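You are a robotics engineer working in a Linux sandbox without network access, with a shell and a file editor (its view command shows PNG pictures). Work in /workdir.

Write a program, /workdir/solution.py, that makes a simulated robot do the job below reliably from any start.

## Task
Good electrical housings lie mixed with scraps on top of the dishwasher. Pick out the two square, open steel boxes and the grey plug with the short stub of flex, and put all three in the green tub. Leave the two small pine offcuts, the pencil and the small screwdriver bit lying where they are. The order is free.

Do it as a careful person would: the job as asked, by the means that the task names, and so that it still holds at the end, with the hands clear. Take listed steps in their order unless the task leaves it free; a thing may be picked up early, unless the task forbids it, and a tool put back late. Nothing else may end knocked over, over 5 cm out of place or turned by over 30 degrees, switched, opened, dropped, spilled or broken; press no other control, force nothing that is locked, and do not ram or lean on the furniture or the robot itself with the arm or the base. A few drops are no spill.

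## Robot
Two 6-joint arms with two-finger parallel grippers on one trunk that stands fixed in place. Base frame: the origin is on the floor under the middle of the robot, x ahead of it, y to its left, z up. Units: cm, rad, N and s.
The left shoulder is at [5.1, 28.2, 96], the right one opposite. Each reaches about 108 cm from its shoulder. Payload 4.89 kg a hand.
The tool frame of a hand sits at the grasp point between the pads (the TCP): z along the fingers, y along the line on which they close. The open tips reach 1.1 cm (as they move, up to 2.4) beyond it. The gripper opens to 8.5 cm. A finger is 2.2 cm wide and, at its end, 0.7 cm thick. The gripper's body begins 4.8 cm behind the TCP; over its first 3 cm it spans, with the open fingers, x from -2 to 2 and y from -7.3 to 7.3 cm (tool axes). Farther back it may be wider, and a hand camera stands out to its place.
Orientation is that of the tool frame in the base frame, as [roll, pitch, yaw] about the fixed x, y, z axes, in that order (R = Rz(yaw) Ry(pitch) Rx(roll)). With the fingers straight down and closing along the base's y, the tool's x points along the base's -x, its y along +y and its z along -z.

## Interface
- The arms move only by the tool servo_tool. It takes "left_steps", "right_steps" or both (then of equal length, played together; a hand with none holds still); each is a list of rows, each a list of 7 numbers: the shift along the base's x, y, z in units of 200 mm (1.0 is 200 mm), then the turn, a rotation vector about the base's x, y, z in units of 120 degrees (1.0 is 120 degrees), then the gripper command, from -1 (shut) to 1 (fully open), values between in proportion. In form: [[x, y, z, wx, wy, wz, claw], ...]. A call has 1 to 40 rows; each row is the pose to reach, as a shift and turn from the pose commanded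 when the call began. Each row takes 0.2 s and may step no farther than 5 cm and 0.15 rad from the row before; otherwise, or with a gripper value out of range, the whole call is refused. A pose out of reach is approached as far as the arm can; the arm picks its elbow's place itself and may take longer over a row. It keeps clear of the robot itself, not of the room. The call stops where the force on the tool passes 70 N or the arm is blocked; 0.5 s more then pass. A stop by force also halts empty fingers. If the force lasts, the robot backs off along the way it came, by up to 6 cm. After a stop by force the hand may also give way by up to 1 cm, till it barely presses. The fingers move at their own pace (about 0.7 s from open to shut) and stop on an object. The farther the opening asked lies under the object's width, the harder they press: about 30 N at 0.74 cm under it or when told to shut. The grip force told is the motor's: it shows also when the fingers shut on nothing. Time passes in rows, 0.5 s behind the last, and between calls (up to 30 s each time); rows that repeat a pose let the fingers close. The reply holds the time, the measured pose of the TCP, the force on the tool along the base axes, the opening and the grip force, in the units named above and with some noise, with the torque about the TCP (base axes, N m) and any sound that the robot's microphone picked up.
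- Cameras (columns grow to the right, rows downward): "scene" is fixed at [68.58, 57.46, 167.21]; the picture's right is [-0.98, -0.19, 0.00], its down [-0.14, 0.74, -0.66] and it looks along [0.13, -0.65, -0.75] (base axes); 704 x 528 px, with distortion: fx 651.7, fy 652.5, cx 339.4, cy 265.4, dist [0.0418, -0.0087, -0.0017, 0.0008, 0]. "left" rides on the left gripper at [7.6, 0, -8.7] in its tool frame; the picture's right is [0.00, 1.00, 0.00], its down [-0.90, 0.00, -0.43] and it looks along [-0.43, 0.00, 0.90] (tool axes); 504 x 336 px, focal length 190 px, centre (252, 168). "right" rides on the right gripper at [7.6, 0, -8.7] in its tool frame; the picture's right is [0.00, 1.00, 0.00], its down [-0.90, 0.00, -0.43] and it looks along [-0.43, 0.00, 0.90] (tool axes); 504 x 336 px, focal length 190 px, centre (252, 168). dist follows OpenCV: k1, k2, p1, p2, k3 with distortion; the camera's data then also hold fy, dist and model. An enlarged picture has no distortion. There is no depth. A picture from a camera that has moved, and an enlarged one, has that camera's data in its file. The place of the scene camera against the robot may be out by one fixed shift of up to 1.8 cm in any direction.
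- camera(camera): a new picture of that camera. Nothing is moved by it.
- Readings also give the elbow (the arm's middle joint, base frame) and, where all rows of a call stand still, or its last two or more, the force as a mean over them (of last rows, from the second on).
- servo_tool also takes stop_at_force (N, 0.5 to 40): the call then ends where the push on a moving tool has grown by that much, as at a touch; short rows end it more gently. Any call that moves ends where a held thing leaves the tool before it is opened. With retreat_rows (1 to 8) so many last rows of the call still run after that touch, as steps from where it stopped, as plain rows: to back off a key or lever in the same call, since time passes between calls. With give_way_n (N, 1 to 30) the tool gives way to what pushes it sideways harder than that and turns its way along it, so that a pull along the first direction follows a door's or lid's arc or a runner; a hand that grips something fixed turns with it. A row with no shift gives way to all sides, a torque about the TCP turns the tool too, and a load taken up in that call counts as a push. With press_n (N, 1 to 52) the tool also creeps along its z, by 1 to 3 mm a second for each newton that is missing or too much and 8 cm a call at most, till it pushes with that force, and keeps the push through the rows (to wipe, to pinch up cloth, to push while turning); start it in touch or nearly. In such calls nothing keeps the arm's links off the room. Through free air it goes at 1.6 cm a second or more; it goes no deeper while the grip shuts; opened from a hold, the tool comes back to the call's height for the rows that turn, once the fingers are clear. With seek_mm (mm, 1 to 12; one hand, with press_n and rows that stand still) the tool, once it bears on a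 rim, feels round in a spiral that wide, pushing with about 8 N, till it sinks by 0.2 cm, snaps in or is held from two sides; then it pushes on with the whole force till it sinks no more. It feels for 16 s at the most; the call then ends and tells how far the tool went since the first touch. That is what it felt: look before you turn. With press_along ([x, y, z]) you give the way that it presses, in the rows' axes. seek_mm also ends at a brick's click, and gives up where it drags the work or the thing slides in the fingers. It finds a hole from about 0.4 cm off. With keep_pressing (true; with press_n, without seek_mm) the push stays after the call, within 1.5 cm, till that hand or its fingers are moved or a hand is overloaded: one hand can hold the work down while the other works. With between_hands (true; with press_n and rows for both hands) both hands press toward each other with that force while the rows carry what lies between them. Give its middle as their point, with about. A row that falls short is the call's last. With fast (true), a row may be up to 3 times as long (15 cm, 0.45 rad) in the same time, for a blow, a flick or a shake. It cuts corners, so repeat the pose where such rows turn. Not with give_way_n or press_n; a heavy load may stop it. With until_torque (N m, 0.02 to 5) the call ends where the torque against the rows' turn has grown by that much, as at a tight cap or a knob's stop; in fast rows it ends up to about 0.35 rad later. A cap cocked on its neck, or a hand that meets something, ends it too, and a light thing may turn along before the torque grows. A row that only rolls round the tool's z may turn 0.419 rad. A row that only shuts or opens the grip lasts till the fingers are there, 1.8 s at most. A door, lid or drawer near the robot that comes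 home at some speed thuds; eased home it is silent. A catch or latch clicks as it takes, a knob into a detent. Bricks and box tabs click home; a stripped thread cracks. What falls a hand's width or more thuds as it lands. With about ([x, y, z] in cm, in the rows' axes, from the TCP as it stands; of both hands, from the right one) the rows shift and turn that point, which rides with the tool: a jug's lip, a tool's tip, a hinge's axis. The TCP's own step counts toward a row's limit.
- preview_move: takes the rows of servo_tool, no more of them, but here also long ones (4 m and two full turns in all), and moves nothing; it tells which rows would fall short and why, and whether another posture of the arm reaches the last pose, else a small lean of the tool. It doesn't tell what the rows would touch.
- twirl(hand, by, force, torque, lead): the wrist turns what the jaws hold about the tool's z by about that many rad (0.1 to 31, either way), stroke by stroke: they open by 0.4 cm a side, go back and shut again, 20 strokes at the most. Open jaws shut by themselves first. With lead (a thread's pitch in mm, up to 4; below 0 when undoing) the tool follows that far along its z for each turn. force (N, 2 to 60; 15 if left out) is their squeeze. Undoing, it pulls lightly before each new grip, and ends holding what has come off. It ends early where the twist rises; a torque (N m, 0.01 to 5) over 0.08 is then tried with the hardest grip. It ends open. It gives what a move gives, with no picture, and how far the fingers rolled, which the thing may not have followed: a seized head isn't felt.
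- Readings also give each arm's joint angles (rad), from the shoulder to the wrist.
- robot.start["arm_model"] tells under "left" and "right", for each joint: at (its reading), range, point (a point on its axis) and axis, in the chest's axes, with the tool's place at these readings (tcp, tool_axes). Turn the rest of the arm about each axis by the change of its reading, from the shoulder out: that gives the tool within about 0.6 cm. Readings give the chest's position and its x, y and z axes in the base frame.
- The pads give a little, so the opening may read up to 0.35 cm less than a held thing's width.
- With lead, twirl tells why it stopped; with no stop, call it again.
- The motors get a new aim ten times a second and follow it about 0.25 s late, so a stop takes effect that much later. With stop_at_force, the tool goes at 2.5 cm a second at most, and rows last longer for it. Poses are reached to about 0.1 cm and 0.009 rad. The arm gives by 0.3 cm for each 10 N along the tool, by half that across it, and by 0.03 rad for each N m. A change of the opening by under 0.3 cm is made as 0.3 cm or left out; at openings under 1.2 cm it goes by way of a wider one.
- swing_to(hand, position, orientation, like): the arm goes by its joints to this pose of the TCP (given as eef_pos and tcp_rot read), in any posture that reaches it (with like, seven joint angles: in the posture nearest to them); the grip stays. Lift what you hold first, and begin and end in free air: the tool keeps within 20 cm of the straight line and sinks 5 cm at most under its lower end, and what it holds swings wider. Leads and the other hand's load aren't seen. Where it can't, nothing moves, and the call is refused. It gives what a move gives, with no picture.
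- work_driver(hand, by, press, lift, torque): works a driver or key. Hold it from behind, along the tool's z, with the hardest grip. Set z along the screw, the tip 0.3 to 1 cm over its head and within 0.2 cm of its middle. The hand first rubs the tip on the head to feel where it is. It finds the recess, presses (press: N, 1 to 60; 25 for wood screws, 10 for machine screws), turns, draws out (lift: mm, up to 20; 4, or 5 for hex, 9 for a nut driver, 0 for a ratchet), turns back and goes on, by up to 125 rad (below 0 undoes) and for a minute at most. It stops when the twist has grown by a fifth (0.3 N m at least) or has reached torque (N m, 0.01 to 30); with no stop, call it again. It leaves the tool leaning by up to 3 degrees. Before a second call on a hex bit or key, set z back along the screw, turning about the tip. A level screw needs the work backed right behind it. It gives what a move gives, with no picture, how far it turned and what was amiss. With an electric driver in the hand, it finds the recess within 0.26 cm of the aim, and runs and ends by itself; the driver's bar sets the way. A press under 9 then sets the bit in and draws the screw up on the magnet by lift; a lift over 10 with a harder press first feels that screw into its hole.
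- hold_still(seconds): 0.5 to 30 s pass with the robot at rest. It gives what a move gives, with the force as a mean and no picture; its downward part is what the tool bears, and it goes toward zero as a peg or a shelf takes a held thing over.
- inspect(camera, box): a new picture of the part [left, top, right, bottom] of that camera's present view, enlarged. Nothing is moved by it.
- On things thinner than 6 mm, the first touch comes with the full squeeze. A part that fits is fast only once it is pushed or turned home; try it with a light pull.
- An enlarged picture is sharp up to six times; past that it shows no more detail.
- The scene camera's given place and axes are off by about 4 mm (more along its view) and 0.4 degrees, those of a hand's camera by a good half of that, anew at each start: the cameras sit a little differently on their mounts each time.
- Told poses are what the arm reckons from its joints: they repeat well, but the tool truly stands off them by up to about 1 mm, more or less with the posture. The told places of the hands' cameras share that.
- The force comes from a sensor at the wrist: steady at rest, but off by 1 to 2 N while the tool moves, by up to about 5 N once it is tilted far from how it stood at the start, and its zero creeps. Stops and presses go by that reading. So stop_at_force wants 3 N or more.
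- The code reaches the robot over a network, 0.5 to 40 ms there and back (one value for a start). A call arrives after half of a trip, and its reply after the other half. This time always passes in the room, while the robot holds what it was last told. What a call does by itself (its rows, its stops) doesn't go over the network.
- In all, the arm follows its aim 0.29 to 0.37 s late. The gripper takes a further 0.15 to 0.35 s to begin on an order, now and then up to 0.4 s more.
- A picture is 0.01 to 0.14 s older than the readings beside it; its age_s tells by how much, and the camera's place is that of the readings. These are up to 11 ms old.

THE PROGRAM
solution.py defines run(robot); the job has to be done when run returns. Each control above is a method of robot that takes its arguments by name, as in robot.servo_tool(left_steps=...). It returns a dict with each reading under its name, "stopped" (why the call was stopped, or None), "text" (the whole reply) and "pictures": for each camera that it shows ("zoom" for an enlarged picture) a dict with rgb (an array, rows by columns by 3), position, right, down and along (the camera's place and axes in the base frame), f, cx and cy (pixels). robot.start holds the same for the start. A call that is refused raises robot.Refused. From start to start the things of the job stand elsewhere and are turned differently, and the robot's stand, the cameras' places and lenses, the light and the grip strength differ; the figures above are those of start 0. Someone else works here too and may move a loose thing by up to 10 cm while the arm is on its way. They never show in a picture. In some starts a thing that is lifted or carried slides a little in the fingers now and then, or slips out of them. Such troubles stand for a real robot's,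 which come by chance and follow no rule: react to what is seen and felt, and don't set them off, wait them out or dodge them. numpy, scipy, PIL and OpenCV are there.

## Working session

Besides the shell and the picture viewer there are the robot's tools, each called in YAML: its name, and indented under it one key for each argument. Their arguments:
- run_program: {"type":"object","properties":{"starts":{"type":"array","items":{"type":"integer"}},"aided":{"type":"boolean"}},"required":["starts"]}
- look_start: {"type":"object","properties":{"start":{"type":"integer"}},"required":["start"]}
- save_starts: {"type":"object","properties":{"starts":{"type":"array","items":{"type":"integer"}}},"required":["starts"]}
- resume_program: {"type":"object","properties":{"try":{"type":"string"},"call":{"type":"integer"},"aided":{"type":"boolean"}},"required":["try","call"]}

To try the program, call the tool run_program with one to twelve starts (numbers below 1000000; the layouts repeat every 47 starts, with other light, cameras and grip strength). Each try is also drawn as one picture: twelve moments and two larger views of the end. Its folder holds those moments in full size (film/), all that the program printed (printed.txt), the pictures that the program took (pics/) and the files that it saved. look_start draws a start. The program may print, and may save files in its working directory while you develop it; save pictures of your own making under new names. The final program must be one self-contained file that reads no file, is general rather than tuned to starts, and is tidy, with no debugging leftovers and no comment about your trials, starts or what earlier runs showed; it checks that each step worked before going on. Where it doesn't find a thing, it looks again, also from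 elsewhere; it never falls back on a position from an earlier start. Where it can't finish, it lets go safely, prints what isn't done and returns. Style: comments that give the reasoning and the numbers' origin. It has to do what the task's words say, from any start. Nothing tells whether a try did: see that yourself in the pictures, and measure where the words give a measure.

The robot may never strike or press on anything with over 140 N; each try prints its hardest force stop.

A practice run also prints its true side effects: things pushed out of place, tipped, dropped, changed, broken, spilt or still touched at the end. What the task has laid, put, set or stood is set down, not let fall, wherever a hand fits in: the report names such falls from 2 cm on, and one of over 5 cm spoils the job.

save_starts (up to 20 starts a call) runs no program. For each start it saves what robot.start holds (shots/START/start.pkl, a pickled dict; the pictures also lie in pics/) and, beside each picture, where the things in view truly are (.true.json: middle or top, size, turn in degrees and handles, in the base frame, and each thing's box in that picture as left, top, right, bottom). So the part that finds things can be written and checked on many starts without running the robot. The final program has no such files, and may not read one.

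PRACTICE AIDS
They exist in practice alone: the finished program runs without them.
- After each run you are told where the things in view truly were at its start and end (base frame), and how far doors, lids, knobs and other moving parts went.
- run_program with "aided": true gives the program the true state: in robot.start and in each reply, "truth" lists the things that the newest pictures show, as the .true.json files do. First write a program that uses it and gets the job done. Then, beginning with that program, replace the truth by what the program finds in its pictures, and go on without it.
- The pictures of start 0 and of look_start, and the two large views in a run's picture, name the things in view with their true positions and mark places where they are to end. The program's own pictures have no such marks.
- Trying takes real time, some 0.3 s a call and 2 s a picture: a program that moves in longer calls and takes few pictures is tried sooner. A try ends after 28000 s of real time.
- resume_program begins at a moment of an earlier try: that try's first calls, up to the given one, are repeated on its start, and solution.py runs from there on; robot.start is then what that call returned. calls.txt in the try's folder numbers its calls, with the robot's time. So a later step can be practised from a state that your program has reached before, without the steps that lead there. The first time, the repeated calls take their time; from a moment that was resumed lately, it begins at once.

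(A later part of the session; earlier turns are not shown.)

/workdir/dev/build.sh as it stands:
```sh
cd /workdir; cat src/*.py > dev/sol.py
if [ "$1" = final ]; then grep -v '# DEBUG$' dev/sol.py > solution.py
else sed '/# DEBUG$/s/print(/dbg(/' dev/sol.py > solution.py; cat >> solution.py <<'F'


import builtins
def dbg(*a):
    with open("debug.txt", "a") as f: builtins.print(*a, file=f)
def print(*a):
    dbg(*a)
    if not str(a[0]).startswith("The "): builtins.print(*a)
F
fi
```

run_program:
  starts: [5,16,52,63]
  aided: true

```text
start 5: the program ran to its end; ended at 60 s after 24 calls; force stops 0; side effects: none; picture: runs/043_start5/film.png
truly, at the start (base frame, cm): single steel back box middle [72.4, 16.2, 82.9], turned -9.0 degrees; green tub middle [88.6, 13.3, 88.4], turned 146.0 degrees; single steel back box middle [92.1, -23.5, 82.9], turned -75.0 degrees; plug with a flex stub middle [72.8, -24.5, 82.4], turned 85.0 degrees
truly, at the end (base frame, cm): single steel back box middle [72.4, 16.2, 82.9], turned -9.0 degrees; green tub middle [88.6, 13.3, 88.4], turned 146.0 degrees; single steel back box middle [92.1, -23.5, 82.9], turned -75.0 degrees; plug with a flex stub middle [73.7, -17.2, 82.4], turned 0.0 degrees
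truly, parts that move: built-in dishwasher program dial turns from 0 (shut) to 240 (open) degrees: 0 at the start, 0 to 0 on the way, 0 at the end
grip 8.639280025501307 [ 3.8 -0.3  3.6]
laid at [ 72.8 -13.2]

start 16: the program ran to its end; ended at 141 s after 54 calls; force stops 0; side effects: none; picture: runs/043_start16/film.png
truly, at the start (base frame, cm): single steel back box middle [74.5, 21.2, 82.9], turned 53.0 degrees; green tub middle [100.0, 17.0, 88.4], turned 0.0 degrees; single steel back box middle [106.5, -8.3, 82.9], turned -74.0 degrees; plug with a flex stub middle [73.1, -20.5, 82.4], turned 92.0 degrees
truly, at the end (base frame, cm): single steel back box middle [74.5, 21.2, 82.9], turned 53.0 degrees; green tub middle [100.0, 17.0, 88.4], turned 0.0 degrees; single steel back box middle [106.5, -8.3, 82.9], turned -74.0 degrees; plug with a flex stub middle [78.5, -5.0, 82.4], turned 100.0 degrees
truly, parts that move: built-in dishwasher program dial turns from 0 (shut) to 240 (open) degrees: 0 at the start, 0 to 0 on the way, 0 at the end; built-in dishwasher door turns from 0 (shut) to 88 (open) degrees: -0 at the start, -0 to -0 on the way, -0 at the end
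grip 12.040258833453382 [3.8 0.3 3.6]
setback the fingers met something on the way to the plug
grip 12.040301132014097 [ 3.8 -0.3  3.6]
setback the fingers met something on the way to the plug
grip 12.049698867985903 [ 3.8 -0.3  3.6]
laid at [74.8 -6.2]

start 52: the program ran to its end; ended at 125 s after 48 calls; force stops 0; side effects: none; picture: runs/043_start52/film.png
truly, at the start (base frame, cm): single steel back box middle [72.4, 16.2, 82.9], turned -9.0 degrees; green tub middle [88.6, 13.3, 88.4], turned 146.0 degrees; single steel back box middle [92.1, -23.5, 82.9], turned -75.0 degrees; plug with a flex stub middle [72.8, -24.5, 82.4], turned 85.0 degrees
truly, at the end (base frame, cm): single steel back box middle [72.4, 16.2, 82.9], turned -9.0 degrees; green tub middle [88.6, 13.3, 88.4], turned 146.0 degrees; single steel back box middle [92.1, -23.5, 82.9], turned -75.0 degrees; plug with a flex stub middle [72.8, -24.5, 82.4], turned 85.0 degrees
truly, parts that move: built-in dishwasher program dial turns from 0 (shut) to 240 (open) degrees: 0 at the start, 0 to 0 on the way, 0 at the end; top peninsula drawer slides from 0 (shut) to 400 (open) mm: 0 at the start, 0 to 0 on the way, 0 at the end
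grip 12.039442629345116 [ 3.8 -0.3  3.6]
setback the fingers met something on the way to the plug
grip 12.050557370654886 [ 3.8 -0.3  3.6]
setback the fingers met something on the way to the plug
grip 12.439977958124189 [ 3.8 -0.3  3.6]
setback the fingers met something on the way to the plug

start 63: the program ran to its end; ended at 105 s after 41 calls; force stops 0; side effects: none; picture: runs/043_start63/film.png
truly, at the start (base frame, cm): single steel back box middle [74.5, 21.2, 82.9], turned 53.0 degrees; green tub middle [100.0, 17.0, 88.4], turned 0.0 degrees; single steel back box middle [106.5, -8.3, 82.9], turned -74.0 degrees; plug with a flex stub middle [73.1, -20.5, 82.4], turned 92.0 degrees
truly, at the end (base frame, cm): single steel back box middle [74.5, 21.2, 82.9], turned 53.0 degrees; green tub middle [100.0, 17.0, 88.4], turned 0.0 degrees; single steel back box middle [106.5, -8.3, 82.9], turned -74.0 degrees; plug with a flex stub middle [77.6, -4.6, 82.4], turned 100.0 degrees
truly, parts that move: built-in dishwasher program dial turns from 0 (shut) to 240 (open) degrees: 0 at the start, 0 to 0 on the way, 0 at the end; top peninsula drawer slides from 0 (shut) to 400 (open) mm: 0 at the start, 0 to 0 on the way, 0 at the end; built-in dishwasher door turns from 0 (shut) to 88 (open) degrees: -0 at the start, -0 to -0 on the way, -0 at the end
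grip 8.64024833102732 [ 3.8 -0.3  3.6]
setback the fingers did not close on the plug as planned
grip 8.04116039095065 [3.8 0.3 3.6]
laid at [74.5 -6.2]
```

```bash
cd /workdir; for d in runs/043_*; do echo $d; grep -v "found\|  tub" $d/debug.txt | cut -c1-200; done; bash dev/build.sh final
```

```text
runs/043_start16
grip 12.040258833453382 [3.8 0.3 3.6]
  close plug 0.92 [ 69.8 -21.8] [0.3 0. ] tub 0.0
setback the fingers met something on the way to the plug
grip 12.040301132014097 [ 3.8 -0.3  3.6]
  close plug 0.91 [ 69.8 -21.8] [0.3 0. ] tub 0.0
setback the fingers met something on the way to the plug
grip 12.049698867985903 [ 3.8 -0.3  3.6]
  close plug 0.74 [ 69.7 -21.1] [0.6 3. ] tub 0.0
  shut 0.59 40.0 [0.1, -0.1, 0.4]
  laid [74.8 -6.2] 0.0 [-0.5, -0.5, 1.5]
laid at [74.8 -6.2]
runs/043_start5
grip 8.639280025501307 [ 3.8 -0.3  3.6]
  close plug 0.89 [ 69.2 -25.2] [0.3 0. ] tub 0.0
  shut 0.59 33.6 [0.0, 0.8, 0.5]
  laid [ 72.8 -13.2] 0.38 [0.1, 0.3, 0.9]
laid at [ 72.8 -13.2]
runs/043_start52
grip 12.039442629345116 [ 3.8 -0.3  3.6]
  close plug 0.92 [ 69.4 -25.5] [0.3 0. ] tub 0.0
setback the fingers met something on the way to the plug
grip 12.050557370654886 [ 3.8 -0.3  3.6]
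  close plug 0.74 [ 69.2 -25.2] [0.3 5. ] tub 0.0
setback the fingers met something on the way to the plug
grip 12.439977958124189 [ 3.8 -0.3  3.6]
  close plug 0.92 [ 69.4 -25.5] [0.3 2. ] tub 0.0
setback the fingers met something on the way to the plug
runs/043_start63
grip 8.64024833102732 [ 3.8 -0.3  3.6]
  close plug 0.91 [ 69.7 -22. ] [0.5 0. ] tub 0.0
  shut 0.0 21.6 [0.6, -0.1, 0.1]
setback the fingers did not close on the plug as planned
grip 8.04116039095065 [3.8 0.3 3.6]
  close plug 0.9 [ 75.  -20.7] [0.4 2. ] tub 0.0
  shut 0.59 25.0 [0.3, -0.1, 0.2]
  laid [74.5 -6.2] -0.01 [-0.3, 0.3, 1.0]
laid at [74.5 -6.2]
```

```bash
cd /workdir && wc solution.py && grep -n -i -E "debug|dbg|truth|open\(|pickle" solution.py; awk 'length>100' solution.py | head; python -B -c "import solution; print('ok')"; diff solution.py dev/final_c.py
```

```text
 1259  8258 63533 solution.py
ok
288,290c288
<         # As a last resort the fingers come down off centre, by half of their play.
<         for spots, cost in ((pins, 4.0), (np.add(pins, [(0, -0.3), (0, 0.3)]), 8.0)):
<             grips += grips_at(spots, 1.1, 0, PIN_WIDTH, 1.8, cost, (-10, 0, 10, 20))
---
>         grips += grips_at(pins, 1.1, 0, PIN_WIDTH, 1.8, 4.0, (-10, 0, 10, 20))
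```

```bash
cd /workdir && sed -n 1,420p solution.py
```

```text
"""Put the two steel back boxes and the plug from the dishwasher top into the green tub.

The hand cameras find the dishwasher bay, the tub and the three things by matching their
known outlines.  All that is seen goes into a height map, against which each grip and each
move of the hand is checked.  The tub is narrower than the hand and stands near the end of
the arm's reach, so the pose in which a thing is set down in it is searched for.  A thing
that the arm nearest to the tub cannot grip well is first laid within its reach, and a box
beyond every grip is slid closer.

Units: cm, N and degrees.  Poses are 4 x 4 matrices in the base frame; a thing's own frame
has its origin under its middle, on what it stands on.
"""
import collections
import functools
import itertools
import math
from dataclasses import dataclass

import cv2
import numpy as np
from scipy import ndimage, optimize
from scipy.spatial.transform import Rotation


class Setback(Exception):
    """A step did not work out; the job goes on from a fresh look."""


# ---------------------------------------------------------------------------- geometry

def pose(x=0.0, y=0.0, z=0.0, **turns):
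    """A shift after turns in the order given, e.g. pose(1, 2, 3, ry=10, rz=90)."""
    result = np.eye(4)
    for name, angle in turns.items():
        turn = Rotation.from_euler(name[1], angle, degrees=True).as_matrix()
        result[:3, :3] = turn @ result[:3, :3]
    result[:3, 3] = x, y, z
    return result


def apply(frame, points):
    """Points of a frame (or of a stack of frames) in the frame's parent."""
    return np.asarray(points) @ np.swapaxes(frame[..., :3, :3], -1, -2) + frame[..., None, :3, 3]


def gap(a, b):
    """Distance and angle between two poses."""
    angle = Rotation.from_matrix(a[:3, :3] @ b[:3, :3].T).magnitude()
    return float(np.linalg.norm(a[:3, 3] - b[:3, 3])), math.degrees(angle)


def trace(corners, spacing=0.7):
    """Points along a polyline."""
    corners = np.asarray(corners, float)
    return np.vstack([np.linspace(a, b, int(np.linalg.norm(b - a) / spacing) + 2)
                      for a, b in zip(corners, corners[1:])])


def prism(profile, axis, low, high):
    """Points on the edges of a prism; the profile lies across the axis (0, 1 or 2)."""
    ends = [np.insert(np.array(profile, float), axis, end, axis=1) for end in (low, high)]
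    rings = [trace(np.vstack([end, end[:1]])) for end in ends]
    return np.vstack(rings + [trace(pair) for pair in zip(*ends)])


def ring(radius, z, spacing):
    """Points on a level circle, so many degrees apart."""
    angles = np.radians(np.arange(0, 360, spacing))
    return np.c_[radius * np.cos(angles), radius * np.sin(angles), np.full(len(angles), z)]


def block(x0, x1, y0, y1, z0, z1):
    return prism([(x0, y0), (x1, y0), (x1, y1), (x0, y1)], 2, z0, z1)


# ---------------------------------------------------------------------------- the robot

# The arm's measures, from robot.start["arm_model"].
BASE = {"left": np.array([6.0, 42.0]), "right": np.array([6.0, -42.0])}
INWARD = {"left": -1, "right": 1}   # the sign of y toward the other arm
SHOULDER_Z = 96.0
ARM_LENGTH = 81.7                   # upper arm and forearm
WRIST_ASIDE = 13.4                  # from the forearm's plane inward to the wrist
WRIST_AHEAD = 10.0                  # from the wrist's first joint to its second
WRIST_RADIUS = 7.0                  # of the joints' housings, with a margin
TOOL_LENGTH = 24.2                  # from there to the TCP
REACH_RESERVE = 0.7                 # keeps the elbow bent by 15 degrees, where it moves well
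MAX_TWIST = 160.0                   # the last joint ends at 175 degrees either way
FULL_OPENING = 8.5
FINGERS_DOWN = pose(ry=180)
CAMERA = np.array([7.6, 0.0, -8.7])  # in the tool frame, as are its right, down and along
CAMERA_AXES = pose(rz=90, ry=-25.5)
FOCAL_LENGTH, PICTURE_HALF = 190.0, np.array([252, 168])


def fingertip(opening):
    """How far the tips stand beyond the TCP: they swing on 5.7 cm links."""
    return math.sqrt(5.7 ** 2 - (opening / 2 - 0.52) ** 2) - 3.2


def finger_parts(opening):
    """The palm and the linkage in the tool frame, measured in side views of the hand."""
    face, tip = opening / 2, fingertip(opening)
    root = tip - 3.8
    elbow_y = np.interp(opening, [0, 5, 8.5], [6.2, 6.85, 6.85])
    elbow_z = np.interp(opening, [0, 5, 8.5], [-6.2, -7.5, -8.6])
    finger = [
        prism([(face, tip), (face + 0.7, tip), (face + 1.25, tip - 0.6), (face + 1.25, root),
               (face, root)], 0, -1.1, 1.1),
        prism([(face + 0.2, root), (face + 2.95, root - 0.55), (face + 3.2, root - 1.1),
               (elbow_y, elbow_z + 0.3), (elbow_y - 0.3, elbow_z - 0.6), (3.7, -10.1)],
              0, -1.35, 1.35),
        prism([(face + 1.35, root - 1.4), (face + 0.15, root - 1.4), (0.6, -7.6), (2.0, -8.2)],
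              0, -1.95, 1.95)]
    palm = prism([(-2, -4.8), (2, -4.8), (4.2, -8), (3.7, -10.1), (-3.7, -10.1), (-4.2, -8)],
                 0, -1.5, 1.5)
    return finger + [part * [1, -1, 1] for part in finger] + [palm]


@functools.lru_cache(maxsize=None)
def hand_points(opening):
    """The whole hand: fingers, camera on its stalk, the block opposite, and the round body."""
    camera = prism([(8.6, -8.25), (9.6, -10.3), (7.35, -11.4), (6.45, -9.35)], 1, -1.3, 1.3)
    stalk = prism([(6.9, -10.2), (3.7, -11.3), (3.7, -12.3), (7.3, -11.1)], 1, -0.6, 0.6)
    body = [ring(3.75, z, 18) for z in np.arange(-10.1, -20, -1.2)]
    parts = finger_parts(opening) + [camera, stalk, block(-5.45, -3.3, -1.7, 1.7, -11.9, -8.25),
                                     *body]
    return np.unique(np.round(np.vstack(parts), 2), axis=0)


# ---------------------------------------------------------------------------- the things
# Sizes were measured in the hand cameras' pictures.

TOP = 81.2                          # height of the dishwasher's top
TUB_HALF = np.array([8.5, 6.0])
TUB_WALL = 0.4                      # also the thickness of its floor
TUB_HEIGHT = 14.5
BOX_HALF, BOX_WALL, BOX_HEIGHT = 3.6, 0.3, 3.5
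PLUG_HALF, PLUG_HEIGHT = 2.5, 2.4
PIN_LENGTH, PIN_WIDTH, PINS_HALF, FLEX_WIDTH = 1.9, 0.65, 1.4, 0.7
FLEX = np.array([(-1.1, -2.6), (-1.8, -5.1), (-1.6, -6.0), (-0.1, -8.2), (1.4, -8.55),
                 (2.3, -8.2), (3.8, -6.8)])
SCRAP_HEIGHT = 1.5                  # the offcuts are the tallest scraps
RAIL_HEIGHT = 2.0                   # of the steel channel along the front

# What stands round the top, as x0, x1, y0, y1, height, from the middle of the front rail's
# inner edge: front and left rails, a bracket, both cabinets, the back panel, a pillar.
FURNITURE = [(-9, 0.2, -30, 30, RAIL_HEIGHT), (0, 47, 27.8, 30.3, 2.2), (30, 35.5, 24.7, 28, 4.0),
             (-11, 48, -90, -29.8, 5.9), (-11, 48, 30.2, 90, 5.9), (46.3, 50, -90, 47, 6.5),
             (20, 52, 46, 90, 150)]
BAY_MIDDLE = np.array([23.0, -1.0])
BAY_HALF = np.array([23.0, 28.8])


@dataclass(eq=False)
class Mark:
    """A level line on a thing, and the cue that shows it in a picture."""
    cue: str
    height: float
    corners: list


@dataclass(eq=False)
class Grip:
    """Where the tool stands in a thing's frame, and how wide the held part is."""
    tool: np.ndarray
    width: float
    opening: float      # on the way in
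    cost: float

    @property
    def release(self):
        """An opening that frees the thing and keeps the hand slim."""
        return min(self.width + 1.6, FULL_OPENING)


@dataclass(eq=False)
class Kind:
    """A thing in one of the ways that it can lie."""
    name: str
    marks: list
    symmetry: int       # it looks the same again after a turn by this angle
    parts: list         # convex solids; the first is the body
    grips: list
    hooks: list = ()    # where the shut fingers can catch it to slide it along

    @property
    def least_cost(self):
        return min(grip.cost for grip in self.grips)


@dataclass(eq=False)
class Thing:
    kind: Kind
    pose: np.ndarray
    score: float

    @property
    def solids(self):
        return [apply(self.pose, part) for part in self.kind.parts]


def rectangle(half_x, half_y, height, trim):
    """The four edges of a level face, without its rounded corners."""
    x, y = half_x - trim, half_y - trim
    return ([Mark("edge", height, [(side, -y), (side, y)]) for side in (-half_x, half_x)]
            + [Mark("edge", height, [(-x, side), (x, side)]) for side in (-half_y, half_y)])


def grips_at(spots, height, heading, width, opening, cost, pitches=range(-50, 51, 10)):
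    """Grips with the fingertips at these spots, closing across the heading.

    The hand may be pitched about the closing line (above 0: toward the heading), which leaves
    the pads flat on the thing; that lengthens the arm's reach and avoids what stands near.
    """
    grips = []
    for (x, y), pitch, flip in itertools.product(spots, pitches, (0, 180)):
        raised = height + 0.8 * abs(math.sin(math.radians(pitch)))     # for the tips' corners
        tips = pose(x, y, raised, ry=pitch, rz=heading) @ pose(rz=flip)
        tool = tips @ FINGERS_DOWN @ pose(z=-fingertip(width))
        grips.append(Grip(tool, width, opening, cost + abs(pitch) / 20))
    return grips


def furniture(bay):
    return [apply(bay, block(x0, x1, y0, y1, height, height))
            for x0, x1, y0, y1, height in FURNITURE]


def tub_solids(tub):
    """The floor and the four walls."""
    (x, y), wall = TUB_HALF, TUB_WALL
    walls = [block(x - wall, x, -y, y, 0, TUB_HEIGHT), block(-x, x, y - wall, y, 0, TUB_HEIGHT)]
    parts = [block(-x, x, -y, y, 0, wall)] + walls + [part * [-1, -1, 1] for part in walls]
    return [apply(tub, part) for part in parts]


def box_kinds():
    half, wall = BOX_HALF, BOX_HALF - BOX_WALL / 2
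    solid = [block(-half, half, -half, half, 0, BOX_HEIGHT)]
    rim = rectangle(wall, wall, BOX_HEIGHT, 0.5)
    lugs = [Mark("brass", BOX_HEIGHT - 0.2, [(side, -0.3), (side, 0.3)]) for side in (-2.9, 2.9)]
    # Pinching a wall keeps the hand slim and lets the box hang far below it.  The two walls
    # with a screw lug are the second choice.
    pinches = [grip for heading, spots, cost in ((0, [(0, -wall), (0, wall)], 0.0),
                                                 (90, [(-wall, 0), (wall, 0)], 1.0))
               for grip in grips_at(spots, BOX_HEIGHT - 1.9, heading, BOX_WALL, 2.8, cost)]
    spans = [grip for heading, spots in ((0, [(-1.8, 0), (0, 0), (1.8, 0)]),
                                         (90, [(0, -1.8), (0, 0), (0, 1.8)]))
             for grip in grips_at(spots, BOX_HEIGHT - 2.1, heading, 2 * half, FULL_OPENING, 3.0)]
    edgewise = (grips_at([(0, 0)], 2 * half - 2.0, 0, BOX_HEIGHT, 6.5, 1.0)
                + grips_at([(0, 0)], 2 * half - 2.0, 90, 2 * half, FULL_OPENING, 3.0))
    # Shut fingers dipped just behind the rim need not line up with the walls, so they can lean
    # straight along the arm, and reach up to 4 cm further than a grip.
    hooks = [hook for heading, (x, y, _) in zip(range(0, 360, 10), ring(1.0, 0, 10))
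             for hook in grips_at([(x, y)], BOX_HEIGHT - 0.5, heading, 0, 0, 0.0, (50, 55))]
    return [Kind("box", rim + lugs, 180, solid, pinches + spans, hooks),
            # A box that has slipped from the hand may lie on its face or on a side.
            Kind("box", rim, 90, solid, spans),
            Kind("box", rectangle(half, BOX_HEIGHT / 2, 2 * half, 0.4), 180,
                 [block(-half, half, -BOX_HEIGHT / 2, BOX_HEIGHT / 2, 0, 2 * half)], edgewise)]


def plug_kind(side):
    """The plug with its pins along x; lying on its other face (side -1) it is mirrored."""
    half, flex = PLUG_HALF, FLEX * [1, side]
    flex_height = PLUG_HEIGHT / 2 - 0.55 * side
    marks = rectangle(half, half, PLUG_HEIGHT - 0.7, 0.9) + [
        Mark("pale", PLUG_HEIGHT, [(-1.4, -1.4), (1.4, -1.4), (1.4, 1.4), (-1.4, 1.4)]),
        Mark("brass", 1.3, [(half + 0.9, -1.1), (half + 0.9, 1.1)])]
    marks += [Mark("dark", flex_height, flex[first:first + 3]) for first in (0, 2, 4)]
    parts = [block(-half, half, -half, half, 0, PLUG_HEIGHT),
             block(half, half + PIN_LENGTH, -PINS_HALF, PINS_HALF, 0.4, 2.0)]
    for a, b in zip(flex, flex[1:]):
        across = FLEX_WIDTH / 2 * np.array([a[1] - b[1], b[0] - a[0]]) / np.linalg.norm(b - a)
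        parts.append(prism([a - across, b - across, b + across, a + across], 2,
                           flex_height - 0.5, flex_height + 0.5))
    # The body is taken beside the flex.  Against a wall it is taken from its back to its pins,
    # and in a corner by the pins or by the stiff root of the flex.
    root, pins = flex[1] - flex[0], [(half + 1.3, 0)]
    grips = (grips_at([(0.8, 0)], 0.6, 0, 2 * half, 7.2, 0.0)
             + grips_at([(0.8, 0)], 0.6, 0, 2 * half, 6.2, 1.0)
             + grips_at([(PIN_LENGTH / 2, 0)], 0.4, 90, 2 * half + PIN_LENGTH, 8.2, 2.0)
             + grips_at(pins, 0.25, 0, 2 * PINS_HALF, 4.2, 3.0, (0, 10, 20))
             + grips_at([flex[0] + 0.6 * root], 0.2, math.degrees(math.atan2(root[1], root[0])),
                        FLEX_WIDTH, 2.3, 3.5, (0, 10, 20, 30)))
    if side == 1:       # the earth pin then stands free, 0.8 cm above the other two
        # As a last resort the fingers come down off centre, by half of their play.
        for spots, cost in ((pins, 4.0), (np.add(pins, [(0, -0.3), (0, 0.3)]), 8.0)):
            grips += grips_at(spots, 1.1, 0, PIN_WIDTH, 1.8, cost, (-10, 0, 10, 20))
    return Kind("plug", marks, 360, parts, grips)


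KINDS = {"box": box_kinds(), "plug": [plug_kind(1), plug_kind(-1)]}
BAY_MARKS = ([Mark("edge", 5.6, [(2, y), (20, y)]) for y in (-31.65, -29.9, 30.3, 32.1)]
             + [Mark("edge", 1.5, [(x, -20), (x, 20)]) for x in (-8.2, -7.2, -0.8, 0.1)]
             + [Mark("edge", 2.0, [(2, 28), (20, 28)])])


# ---------------------------------------------------------------------------- seeing

CAMERA_ERROR = 0.4  # of a hand camera's place, its axes and the arm together, at 25 cm
LEAST_GREEN = 2000  # pixels; the tub in plain view covers several times as many
# Misfits of the tub: about 0.1 at its true pose, 0.2 if it stands 3 cm off, and 0.4 at 6 cm.
TUB_IN_PLACE, TUB_RECOGNISED = 0.14, 0.35


class View:
    """One picture of a hand camera, and which of its pixels the robot does not cover."""

    def __init__(self, picture, covering):
        self.picture = picture
        rgb = picture["rgb"].astype(np.float32)
        self.log = np.log(rgb + 15)     # contrasts then do not depend on the exposure
        red, green, blue = np.moveaxis(cv2.GaussianBlur(rgb, (0, 0), 1.0), 2, 0)
        # The tub is green by 0.4 to 0.6, less in deep shade; its sheen on the steel by up to 0.4.
        saturation = (green - np.maximum(red, blue) - 3) / np.maximum(green, 1)
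        self.green, self.vivid = (np.float32(saturation > least) for least in (0.3, 0.42))
        self.in_green = np.float32(ndimage.binary_fill_holes(self.green))   # with its contents
        self.open = np.pad(np.ones_like(self.green[1:-1, 1:-1]), 1)     # nothing beyond the border
        self.hide(covering)

    def hide(self, solids):
        """Leave out the pixels of these solids, and a rim round them."""
        for solid in solids:
            self.open *= cv2.dilate(self.shadow(solid), np.ones((11, 11))) == 0

    def project(self, points):
        """Pixel coordinates; what lies behind the camera goes far out of the picture."""
        picture = self.picture
        rays = points - picture["position"]
        scale = picture["f"] / np.maximum(rays @ picture["along"], 0.5)
        return np.stack([picture["cx"] - 0.5 + scale * (rays @ picture["right"]),
                         picture["cy"] - 0.5 + scale * (rays @ picture["down"])], -1)

    def shadow(self, points):
        """The pixels that a convex solid covers."""
        mask = np.zeros(self.green.shape, np.uint8)
        hull = cv2.convexHull(np.round(16 * self.project(points)).astype(np.int32))
        cv2.fillConvexPoly(mask, hull, 255, cv2.LINE_AA, shift=4)
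        return mask.astype(np.float32) / 255

    def flatten(self, image, frame, half, scale):
        """An image of this view laid on a frame's xy plane: rows along x, columns along y."""
        x, y = np.meshgrid(*[np.arange(-n, n + 1) / scale for n in half], indexing="ij")
        pixels = self.project(apply(frame, np.dstack([x, y, 0 * x]))).astype(np.float32)
        return cv2.remap(image, pixels, None, cv2.INTER_LINEAR, borderMode=cv2.BORDER_REPLICATE)


def blur(image, sigma):
    return cv2.GaussianBlur(image, (0, 0), sigma)


def cue_maps(views, frame, half, scale):
    """How strongly each cue shows on a plane, from 0 to 1, over the views that see the spot.

    What truly lies on the plane falls on the same spot in all views; all else is thinned out.
    """
    sums, seen = {}, 0.0
    for view in views:
        usable = view.flatten(view.open * (1 - view.green), frame, half, scale) > 0.99
        weight = cv2.erode(usable.astype(np.float32), np.ones((3, 3)), iterations=scale // 3)
        colour = blur(view.flatten(view.log, frame, half, scale), 0.08 * scale)
        grey = colour.mean(axis=2)
        # Edges as the doubled angle of the gradient, so that both flanks of a rim add up.
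        dx, dy = (slope * scale for slope in np.gradient(grey))
        xx, yy, xy = (blur(product, 0.12 * scale) for product in (dx * dx, dy * dy, dx * dy))
        energy = xx + yy + 0.35 ** 2    # the top's mottling stays under a slope of 0.35 a cm
        around = blur(grey * weight, 1.5 * scale) / (blur(weight, 1.5 * scale) + 1e-4)
        wider = blur(grey * weight, 4.0 * scale) / (blur(weight, 4.0 * scale) + 1e-4)
        yellow = (colour[..., 0] + colour[..., 1]) / 2 - colour[..., 2]
        cues = {"edge": ((xx - yy) + 2j * xy) / energy,
                "dark": np.clip((around - grey) / 0.4, 0, 1),
                "pale": np.clip(0.3 + (grey - wider) / 0.4, 0, 1) * (yellow < 0.25),
                "brass": np.clip((yellow - 0.15) / 0.35, 0, 1)}
        for name, cue in cues.items():
            sums[name] = sums.get(name, 0) + weight * cue
        seen = seen + weight
    cues = {name: total / np.maximum(seen, 1) for name, total in sums.items()}
    return {**cues, "unseen": np.maximum(1 - seen, 0)}


def match(views, marks, frame, span, yaws, scale, unseen=0.0):
    """Slide and turn marks over a frame's xy plane, within +-span.

    Gives the best score at each place, and a function from a place's index to its pose.  The
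    score is a geometric mean, so every mark has to show, not only a few strong ones.  Parts
    that no view sees score as given by "unseen".
    """
    span = np.round(np.multiply(span, scale)).astype(int)
    border = int(scale * max(np.linalg.norm(mark.corners, axis=1).max() for mark in marks)) + 2
    maps = {height: cue_maps(views, frame @ pose(z=height), span + border, scale)
            for height in {mark.height for mark in marks}}
    lines = [trace(mark.corners, max(0.5, math.dist(*mark.corners[:2]) / 12)) for mark in marks]
    scores = np.ones((len(yaws), *(2 * span + 1)), np.float32)
    for score, yaw in zip(scores, yaws):
        turn = pose(rz=yaw)[:2, :2]
        for mark, line in zip(marks, lines):
            cue = maps[mark.height][mark.cue]
            if mark.cue == "edge":
                along = complex(*turn @ (line[-1] - line[0]))
                cue = -(cue * np.complex64((abs(along) / along) ** 2)).real
            cue = cue + unseen * maps[mark.height]["unseen"]
            spots = np.round(scale * line @ turn.T).astype(int) + border
            total = sum(cue[i:i + score.shape[0], j:j + score.shape[1]] for i, j in spots)
            score *= np.maximum(total / len(line), 0.04) ** (1 / len(marks))

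    def pose_at(index):
        return frame @ pose(*(np.array(index) - span) / scale,
                            rz=yaws[scores[:, index[0], index[1]].argmax()])
    return scores.max(axis=0), pose_at


def peak(scores):
    return np.unravel_index(scores.argmax(), scores.shape)


def refine(views, kind, frame, unseen=0.0):
    """The thing near this pose, to a millimetre and a degree."""
    scores, pose_at = match(views, kind.marks, frame, (0.8, 0.8), range(-6, 7), 10, unseen)
```

```bash
cd /workdir && sed -n 420,850p solution.py
```

```text
    scores, pose_at = match(views, kind.marks, frame, (0.8, 0.8), range(-6, 7), 10, unseen)
    return Thing(kind, pose_at(peak(scores)), float(scores.max()))


def find_again(view, kind, frame):
    """The thing within 2 cm and 20 degrees of this pose; the fingers may cover some of it."""
    scores, pose_at = match([view], kind.marks, frame, (2, 2), range(-15, 16, 5), 5, 0.4)
    return refine([view], kind, pose_at(peak(scores)), 0.4)


def corrected(view, before, seen):
    """A pose as seen anew, less the change of distance that the view's own error can explain.

    A leaning hand sees the top at a slant, which turns a small error into a large distance.
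    """
    *level, down = before[:3, 3] - view.picture["position"]
    away, doubt = level / np.linalg.norm(level), CAMERA_ERROR * np.linalg.norm(level) / -down
    return pose(*away * np.clip((before - seen)[:2, 3] @ away, -doubt, doubt)) @ seen


def lies_elsewhere(view, thing):
    """Whether a thing matches clearly better up to 8 cm away than within 1.2 cm of its pose."""
    scores, _ = match([view], thing.kind.marks, thing.pose, (8, 8), range(-15, 16, 5), 5, 0.4)
    return scores.max() > scores[40 - 6:40 + 7, 40 - 6:40 + 7].max() + 0.1


def find_bay(views):
    """The frame of the dishwasher's top, which the robot faces from about 70 cm, or None."""
    scores, pose_at = match(views, BAY_MARKS, pose(70, 0, TOP), (14, 16), np.arange(-6, 7, 1.0), 4)
    return pose_at(peak(scores)) if scores.max() > 0.2 else None    # five times the least score


def find_things(views, kind, frame, span, count):
    """The best few places for a kind of thing."""
    scores, pose_at = match(views, kind.marks, frame, span, np.arange(0, kind.symmetry, 5), 5)
    found = []
    for _ in range(count):
        i, j = peak(scores)
        found.append(refine(views, kind, pose_at((i, j))))
        scores[max(i - 15, 0):i + 16, max(j - 15, 0):j + 16] = 0    # no two lie within 3 cm
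    return found


def patches(mask, scale, height):
    """The blots of a flattened mask as solids of this height, without specks under 1 cm across."""
    outlines, _ = cv2.findContours(mask.astype(np.uint8), cv2.RETR_EXTERNAL,
                                   cv2.CHAIN_APPROX_SIMPLE)
    middle = (np.array(mask.shape) - 1) / 2
    return [np.insert((outline[:, 0, ::-1] - middle) / scale, 2, height, axis=1)
            for outline in outlines if cv2.minEnclosingCircle(outline)[1] > 0.5 * scale]


def find_scraps(views, bay):
    """Whatever shows outlines or the colour of pine on the top, as solids."""
    frame = bay @ pose(*BAY_MIDDLE)
    cues = cue_maps(views, frame @ pose(z=SCRAP_HEIGHT / 2), (5 * (BAY_HALF - 2)).astype(int), 5)
    mask = (np.abs(cues["edge"]) > 0.4) | (cues["brass"] > 0.5)
    return [apply(frame, solid) for solid in patches(mask, 5, SCRAP_HEIGHT)]


@functools.lru_cache(maxsize=None)
def tub_corners():
    """The tub's hull: the foot, then the mouth, with the corners rounded by 1 cm."""
    ways = np.array([(math.cos(a), math.sin(a)) for a in np.radians(np.arange(15, 360, 30))])
    return np.array([(*(np.sign(way) * (TUB_HALF - 1 - inset) + way), z)
                     for z, inset in ((0, 0.4), (TUB_HEIGHT, 0)) for way in ways])


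def tub_misfit(views, tub):
    """How badly the tub at this pose explains the green in the views: 0 is perfect."""
    hull = apply(tub, tub_corners())
    core = apply(tub, tub_corners() * [0.85, 0.8, 0.6])     # may be too dark, or hold things
    wrong, whole = 0.0, 2 * LEAST_GREEN     # so that a sliver of the tub decides nothing
    for view in views:
        expected = view.shadow(hull)
        missed = np.maximum(expected - view.in_green, 0) * (1 - 0.7 * view.shadow(core))
        wrong += ((missed + np.maximum(view.vivid - expected, 0)) * view.open).sum()
        whole += (view.in_green * view.open).sum()
    return wrong / whole


def tub_unmoved(view, tub):
    """Whether a view agrees with the tub's pose, give or take the error of the cameras."""
    shifts = itertools.product((-0.7, 0, 0.7), repeat=2)
    return min(tub_misfit([view], pose(x, y) @ tub) for x, y in shifts) < TUB_IN_PLACE


def find_tub(views, around):
    """The pose at which the tub's hull best covers the green pixels, or None."""
    def misfit(place):      # 5 degrees move the tub's corners about as far as 1 cm does
        return tub_misfit(views, pose(place[0], place[1], TOP, rz=5 * place[2]))

    if sum((view.green * view.open).sum() for view in views) < LEAST_GREEN:
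        return None
    # Every view that sees the middle of the tub sees green there.
    middle = around @ pose(z=TUB_HEIGHT / 2)
    votes = sum(view.flatten((2 * view.in_green - 1) * view.open, middle, (35, 35), 1)
                for view in views)
    x, y, _ = apply(middle, [[*np.subtract(peak(blur(votes, 4)), 35), 0]])[0]
    fits = [optimize.minimize(misfit, start, method="Nelder-Mead", options={
                "initial_simplex": np.vstack([start, start + 3 * np.eye(3)]),
                "xatol": 0.05, "fatol": 1e-3})
            for start in np.array([(x, y, yaw / 5) for yaw in (0, 45, 90, 135)])]
    best = min(fits, key=lambda fit: fit.fun)
    x, y, yaw = best.x * [1, 1, 5]
    return pose(x, y, TOP, rz=yaw) if best.fun < TUB_RECOGNISED else None


def tub_contents(view, tub):
    """The red in the tub's inside, which has next to none of its own, and what lies there."""
    half = (5 * (TUB_HALF - TUB_WALL)).astype(int)
    frame = tub @ pose(z=TUB_WALL + BOX_HEIGHT)
    colours = blur(view.flatten(view.picture["rgb"].astype(np.float32), frame, half, 5), 1.5)
    seen = view.flatten(view.open, frame, half, 5) > 0.99
    grey = seen & (colours[..., 0] > 0.65 * (colours[..., 1] + 8))
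    # A box's rim mirrors the green, so the box is wider than its grey patch.
    solids = patches(ndimage.binary_dilation(grey, iterations=2), 5, TUB_WALL + BOX_HEIGHT)
    return np.log(15 + seen * colours[..., 0]), solids

# ---------------------------------------------------------------------------- planning
# A "place" is a pose of the tool as six numbers: x, y, z, its lean from the vertical (a
# rotation vector about x and y) and its yaw.  The yaw follows the last joint, so a straight
# line between two places never winds that joint past its end.

MAP_CORNER, MAP_CELL, MAP_SIZE = np.array([0.0, -100.0]), 0.2, (800, 1000)
CEILING = 135.0     # no way over the top needs to be higher than this
HOVER = 10.5        # from this far back the camera sees a thing whole beside the fingers
APPROACH = np.array([pose(z=-back) for back in np.linspace(0, HOVER, 8)])
HEADROOM = 2.5      # under a travelling hand; allows for a load that has slid down a little
STRAIGHT_IN = 5.0   # the last part of the way into the tub, in which the hand does not turn
SLIDE = 7.0         # what a hook reaches beyond a grip, and 3 cm for its play in the box


class Room:
    """A map of how high everything stands, each convex solid widened by a margin."""

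    def __init__(self, solids, margin, floor=TOP):
        self.margin = margin
        self.height = np.full(MAP_SIZE, floor, np.float32)
        for solid in sorted(solids, key=lambda solid: solid[:, 2].max()):
            cells = np.rint((solid[:, :2] - MAP_CORNER) / MAP_CELL)
            outline = cv2.convexHull(cells[:, ::-1].astype(np.int32, order="C"))
            top = max(float(solid[:, 2].max()), floor)
            cv2.fillConvexPoly(self.height, outline, top)
            cv2.polylines(self.height, [outline], True, top, round(2 * margin / MAP_CELL))

    def lift(self, frames, points):
        """How far each frame must rise for its points to be clear; below 0 if they are."""
        points = np.c_[points, np.ones(len(points))].T.astype(np.float32)
        x, y, z = (frames[..., axis, :].astype(np.float32) @ points for axis in range(3))
        row, column = (np.rint((along - corner) / MAP_CELL).astype(np.int32)
                       for along, corner in zip((x, y), MAP_CORNER.tolist()))
        return (self.height.take(row * MAP_SIZE[1] + column, mode="clip") - z).max(axis=-1)

    def wrist_lift(self, joints, radius=WRIST_RADIUS):
        """The same for the wrist: a disc under each joint, as wide and as low as its housing."""
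        frames = np.tile(np.eye(4), (*joints.shape[:-1], 1, 1))
        frames[..., :3, 3] = joints
        disc = ring(radius - self.margin, -radius, 12)
        return self.lift(frames, disc).max(axis=-1)


def compose(places):
    """Tool poses from places."""
    places = np.atleast_2d(places)
    turns = (Rotation.from_rotvec(np.radians(places[:, 3:] * [1, 1, 0]))
             * Rotation.from_rotvec(np.radians(places[:, 3:] * [0, 0, 1])))
    tools = np.tile(FINGERS_DOWN, (len(places), 1, 1))
    tools[:, :3, :3] = turns.as_matrix() @ FINGERS_DOWN[:3, :3]
    tools[:, :3, 3] = places[:, :3]
    return tools


def decompose(arm, tool):
    """The place of a tool pose."""
    axis = np.cross([0, 0, -1], tool[:3, 2])
    sine = np.linalg.norm(axis)
    lean = axis * math.atan2(sine, -tool[2, 2]) / max(sine, 1e-9)
    upright = Rotation.from_rotvec(-lean).as_matrix() @ tool[:3, :3]
    yaw = math.degrees(math.atan2(-upright[1, 0], -upright[0, 0]))
    twist = posture(arm, tool)[1]
    return np.array([*tool[:3, 3], *np.degrees(lean[:2]), twist + (yaw - twist + 180) % 360 - 180])


def posture(arm, tools):
    """For tool poses: the reach to spare, the last joint's angle, and the wrist's three joints."""
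    across, along = tools[..., :3, 0], tools[..., :3, 2]
    last = tools[..., :3, 3] - TOOL_LENGTH * along
    x, y = np.moveaxis(last[..., :2] - BASE[arm], -1, 0)
    azimuth = np.arctan2(y, x) - INWARD[arm] * np.arcsin(WRIST_ASIDE / np.hypot(x, y))
    aside = np.stack([-np.sin(azimuth), np.cos(azimuth), 0 * azimuth], -1)
    ahead = np.cross(along, aside)
    ahead /= np.linalg.norm(ahead, axis=-1, keepdims=True)
    middle = last - WRIST_AHEAD * ahead
    first = middle - INWARD[arm] * WRIST_ASIDE * aside
    spare = ARM_LENGTH - REACH_RESERVE - np.linalg.norm(first - [*BASE[arm], SHOULDER_Z], axis=-1)
    twist = np.arctan2((np.cross(ahead, across) * along).sum(-1), -(ahead * across).sum(-1))
    return spare, np.degrees(twist), np.stack([first, middle, last], -2)


def fits(arm, tools, points, room):
    """Which tool poses the arm reaches with its wrist and these points of the hand clear."""
    spare, twist, joints = posture(arm, tools)
    return ((spare >= 0) & (np.abs(twist) <= MAX_TWIST) & (room.wrist_lift(joints) <= 0)
            & (room.lift(tools, points) <= 0))


def outward_lean(arm, spots):
    """The lean by one degree that points the fingers away from the arm's base."""
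    outward = spots[..., :2] - BASE[arm]
    return outward[..., ::-1] * [1, -1] / np.linalg.norm(outward, axis=-1, keepdims=True)


def within_reach(arm, places):
    """The places, with the hand leaning back toward the robot wherever the arm is too short."""
    places = np.array(places, float)
    for _ in range(120):
        short = posture(arm, compose(places))[0] < -0.1
        if not short.any():
            return places
        places[short, 3:5] += 0.5 * outward_lean(arm, places[short])
    raise Setback(f"the way leads out of the {arm} arm's reach")


def paced(places, step, turn):
    """Places along a polyline, at most this many cm and degrees apart."""
    places = np.asarray(places, float)
    changes = np.diff(places, axis=0)
    times = np.maximum(np.linalg.norm(changes[:, :3], axis=1) / step,
                       np.linalg.norm(changes[:, 3:], axis=1) / turn)
    times = np.r_[0, np.cumsum(times + 1e-6)]
    ticks = np.linspace(0, times[-1], math.ceil(times[-1]) + 1)
    return np.stack([np.interp(ticks, times, column) for column in places.T], axis=1)


def route(arm, start, goal, points, room):
    """Places from one to another: up, across no higher than what lies between asks, and down."""
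    for detour in (0, 8, 16):       # what cannot be passed over is passed on the robot's side
        places = paced([start, (start + goal) / 2 - [detour, 0, 0, 0, 0, 0], goal], 1.2, 5.0)
        for _ in range(2):          # a higher hand has to lean more, and may then need more height
            tools = compose(within_reach(arm, places))
            # The ends were chosen with the wrist's full margin; on the way it may use some.
            needed = places[:, 2] + np.maximum(
                room.lift(tools, points) + HEADROOM,
                room.wrist_lift(posture(arm, tools)[2], WRIST_RADIUS - 1))
            hump = np.minimum(np.maximum.accumulate(needed),
                              np.maximum.accumulate(needed[::-1])[::-1])
            places[:, 2] = np.clip(places[:, 2], hump, CEILING)
        if places[:, 2].max() < CEILING:
            return np.vstack([places, goal])
    raise Setback("there is no clear way for the hand")


def grip_fits(arm, frame, grip, room):
    """Whether the hand can come straight in to a grip on a thing at this pose, and shut."""
    approach = frame @ grip.tool @ APPROACH
    return (fits(arm, approach[0], hand_points(grip.width), room)
            and fits(arm, approach, hand_points(grip.opening), room).all())


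def lowest_release(arm, kind, grip, tub, room, keep_free):
    """The tool pose that holds a thing lowest in the tub.

    The hand only fits with its fingers closing along the tub, and mostly has to lean to reach
    it.  For each spot, lean and yaw of the hand the map tells how deep it gets.  The cost is the
    thing's height, with small additions for holding it level, away from the long walls, and so
    that a length of the floor stays free for the next.
    """
    load = apply(np.linalg.inv(grip.tool), np.vstack(kind.parts))
    body = load[:len(kind.parts[0])].mean(axis=0)
    hand = np.vstack([hand_points(grip.width), hand_points(grip.release)])
    inside = TUB_HALF - TUB_WALL - room.margin

    def settle(trials):
        trials = np.atleast_2d(trials.T)
        tools = compose(np.c_[np.zeros((len(trials), 3)), trials[:, 2:]])
        spots = apply(tub, trials[:, :3] * [1, 1, 0])
        tools[:, :2, 3] = (spots - apply(tools, [body])[:, 0])[:, :2]
        tools[:, 2, 3] = np.maximum(room.lift(tools, hand) + 0.3, room.lift(tools, load))
        return tools

    def judge(trials):
        """By how much each trial breaks the limits of the arm and the tub, and its cost."""
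        tools = settle(trials)
        spare, twist, joints = posture(arm, pose(z=STRAIGHT_IN) @ tools)
        x, y, _ = np.moveaxis(apply(np.linalg.inv(tub) @ tools, load), -1, 0)
        length, width = np.abs(x).max(axis=1), np.abs(y).max(axis=1)
        breach = sum(np.maximum(excess, 0) for excess in (
            -spare, (np.abs(twist) - MAX_TWIST) / 5, room.wrist_lift(joints) + STRAIGHT_IN,
            length - inside[0], width - inside[1]))
        tilt = np.degrees(np.arccos(np.clip(tools[:, 2, :3] @ grip.tool[2, :3], -1, 1)))
        free = inside[0] + np.maximum(x.min(axis=1), -x.max(axis=1))
        return breach, (apply(tools, [body])[:, 0, 2] + 20 * breach
                        + 0.02 * tilt + 0.1 * np.maximum(tilt - 40, 0)
                        + 0.5 * np.maximum(width - inside[1] + 1, 0)
                        + 0.4 * np.maximum(keep_free - free, 0))

    searches = [optimize.differential_evolution(
                    lambda trials: judge(trials)[1],
                    [(-5, 5), (-3, 3), (-50, 50), (-60, 20), yaws], popsize=14, maxiter=100,
                    tol=0, atol=0.03, vectorized=True, updating="deferred", polish=False, seed=0)
                for yaws in ((-180, -60), (-60, 60), (60, 180))]
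    best = min(searches, key=lambda search: search.fun)
    if judge(best.x)[0][0] > 0.2:
        raise Setback(f"the {kind.name} cannot be held over the tub")
    return settle(best.x)[0]


def viewpoint(arm, target, height, points, room):
    """A tool pose whose camera looks down on a point from this height, as steeply as it can."""
    lean = outward_lean(arm, target)
    trials = np.array(list(itertools.product(range(0, 31, 2), (0, 3, 6), range(0, 51, 5),
                                             range(-180, 180, 20))), float)
    back, extra, angle, yaw = trials.T
    cameras = target + np.c_[np.outer(back, lean[::-1] * [1, -1]), height + extra]
    tools = compose(np.c_[cameras, np.outer(angle, lean), yaw])
    tools[:, :3, 3] -= tools[:, :3, :3] @ CAMERA
    # The picture is wide, but free of the fingers only for 25 degrees either side of a ray
    # that leans toward them by 9.
    x, y, z = np.einsum("nij,ni->jn", tools[:, :3, :3], target - cameras)
    upward, sideways = np.degrees(np.arctan2(x, z)) + 9, np.degrees(np.arctan2(y, z))
    costs = (back + extra + np.maximum(np.abs(upward) - 6, 0) + np.abs(yaw) / 90
             + 0.5 * np.maximum(np.abs(sideways) - 20, 0) + 1000 * (posture(arm, tools)[0] < 0))
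    for index in np.argsort(costs)[:1000]:
        if fits(arm, tools[index], points + [0, 0, HEADROOM], room):
            return tools[index]
    raise Setback("there is no place to look from")


def free_spot(arm, thing, grip, taker, bay, solids):
    """A pose on the top at which one arm can lay a thing and another grip it well, or None."""
    frames = np.array([bay @ pose(x, y) for x in range(4, 44, 2) for y in range(-26, 26, 2)])
    frames = (frames[:, None] @ [pose(rz=yaw) for yaw in range(0, 360, 20)]).reshape(-1, 4, 4)
    spare, twist, _ = posture(arm, frames @ grip.tool)
    # Up to 84 cm from its base an arm reaches with upright fingers, also a hand's height up.
    distance = np.linalg.norm(frames[:, :2, 3] - BASE[taker], axis=1).clip(84)
    costs = (distance + 0.3 * np.linalg.norm(frames[:, :2, 3] - thing.pose[:2, 3], axis=1)
             + 0.02 * np.abs(twist - posture(arm, thing.pose @ grip.tool)[1]))
    underside = np.vstack(thing.kind.parts + [[(0, 0, 0)]]) * [1, 1, 0] + [0, 0, 0.1]
    for margin, effort in ((3.0, 0.0), (1.5, 0.0), (1.5, 1.0), (0.6, 1.5)):
        easy = [other for other in thing.kind.grips if other.cost <= thing.kind.least_cost + effort]
        room = Room(solids, min(margin, 1.2))
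        free = (Room(solids, margin).lift(frames, underside) <= 0) & (spare >= 0) & (distance < 100)
        for frame in frames[free][np.argsort(costs[free])]:
            if (grip_fits(arm, frame, grip, room)
                    and any(grip_fits(taker, frame, other, room) for other in easy)):
                return frame
    return None


def clearest_slide(arm, thing, solids):
    """A shift toward an arm's base, within 40 degrees, along which a thing meets the least."""
    x, y = BASE[arm] - thing.pose[:2, 3]
    room, underside = Room(solids, 1.0), thing.kind.parts[0] * [1, 1, 0] + [0, 0, 0.1]
    ways = [np.array([pose(*SLIDE * part * np.array([math.cos(heading), math.sin(heading)]))
                      for part in np.linspace(0.1, 1, 10)])
            for heading in math.atan2(y, x) + np.radians([0, -20, 20, -40, 40])]
    return min(ways, key=lambda way: (room.lift(way @ thing.pose, underside) > 0).sum())[-1]

# ---------------------------------------------------------------------------- moving

TOUCH = 4.0         # above the force sensor's noise in motion, and far too little to harm
FREE_STEP, LOADED_STEP, NEAR_STEP, TOUCH_STEP = 4.0, 2.0, 0.5, 0.2      # cm a row
TURN_STEP = 6.0     # a row may turn by 8.6 degrees
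CALL_ROWS = 24      # so that one call turns by less than half a turn
DEPTH_SLACK = 0.7   # fingers that stop this short still have over a centimetre of the thing


class Hand:
    """One arm: its moves, its camera and what it holds."""

    def __init__(self, robot, arm):
        self.robot, self.arm, self.reading = robot, arm, robot.start
        self.opening = FULL_OPENING
        self.kind = self.grip = None
        # In front of the cabinets, clear of the other wrist when that reaches across the top.
        self.rest = pose(46, -45 * INWARD[arm], 118) @ FINGERS_DOWN

    def read(self, name):
        return self.reading[f"{self.arm}_{name}"]

    @property
    def tool(self):
        tool = pose(*self.read("eef_pos"))
        tool[:3, :3] = Rotation.from_euler("xyz", self.read("tcp_rot")).as_matrix()
        return tool

    @property
    def load(self):
        """The held thing's solids in the tool frame."""
        parts = self.kind.parts if self.kind else []
        return [apply(np.linalg.inv(self.grip.tool), part) for part in parts]

    @property
    def bulk(self):
        """All that travels with the tool, whatever the opening."""
        return np.vstack([hand_points(0), hand_points(FULL_OPENING), *self.load])

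    def play(self, tools, **guard):
        """Send tool poses as rows; gives the reason for a stop, or None."""
        start, claw = self.tool, 2 * self.opening / FULL_OPENING - 1
        shifts = (tools[:, :3, 3] - start[:3, 3]) / 20
        turns = Rotation.from_matrix(tools[:, :3, :3] @ start[:3, :3].T).as_rotvec()
        rows = np.c_[shifts, np.degrees(turns) / 120, np.full(len(tools), claw)].tolist()
        try:
            self.reading = self.robot.servo_tool(**{f"{self.arm}_steps": rows}, **guard)
        except self.robot.Refused as refusal:
            raise Setback(f"a move was refused ({refusal})") from refusal
        stopped = self.reading["stopped"]
        if self.kind and (self.read("width") < self.grip.width / 2
                          or "left the tool" in (stopped or "")):
            name, self.kind = self.kind.name, None
            raise Setback(f"the {name} slipped from the {self.arm} hand")
        return stopped

    def follow(self, places, step, **guard):
        """Move through places at so many cm a row; gives the reason for a stop, or None."""
        here = decompose(self.arm, self.tool)
        path = within_reach(self.arm, paced(np.vstack([here, places]), 0.5, 2.0)[1:])
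        tools = compose(paced(np.vstack([here, path]), step, TURN_STEP)[1:])
        for first in range(0, len(tools), CALL_ROWS):
            rows = tools[first:first + CALL_ROWS]
            stopped = self.play(np.array([*rows, rows[-1]]), **guard)   # to let the arm settle
            if stopped:
                return stopped
        return None

    def go(self, places, step):
        """Move through free air."""
        stopped = self.follow(places, step)
        if stopped or gap(self.tool, compose(places)[-1])[0] > 1.0:
```

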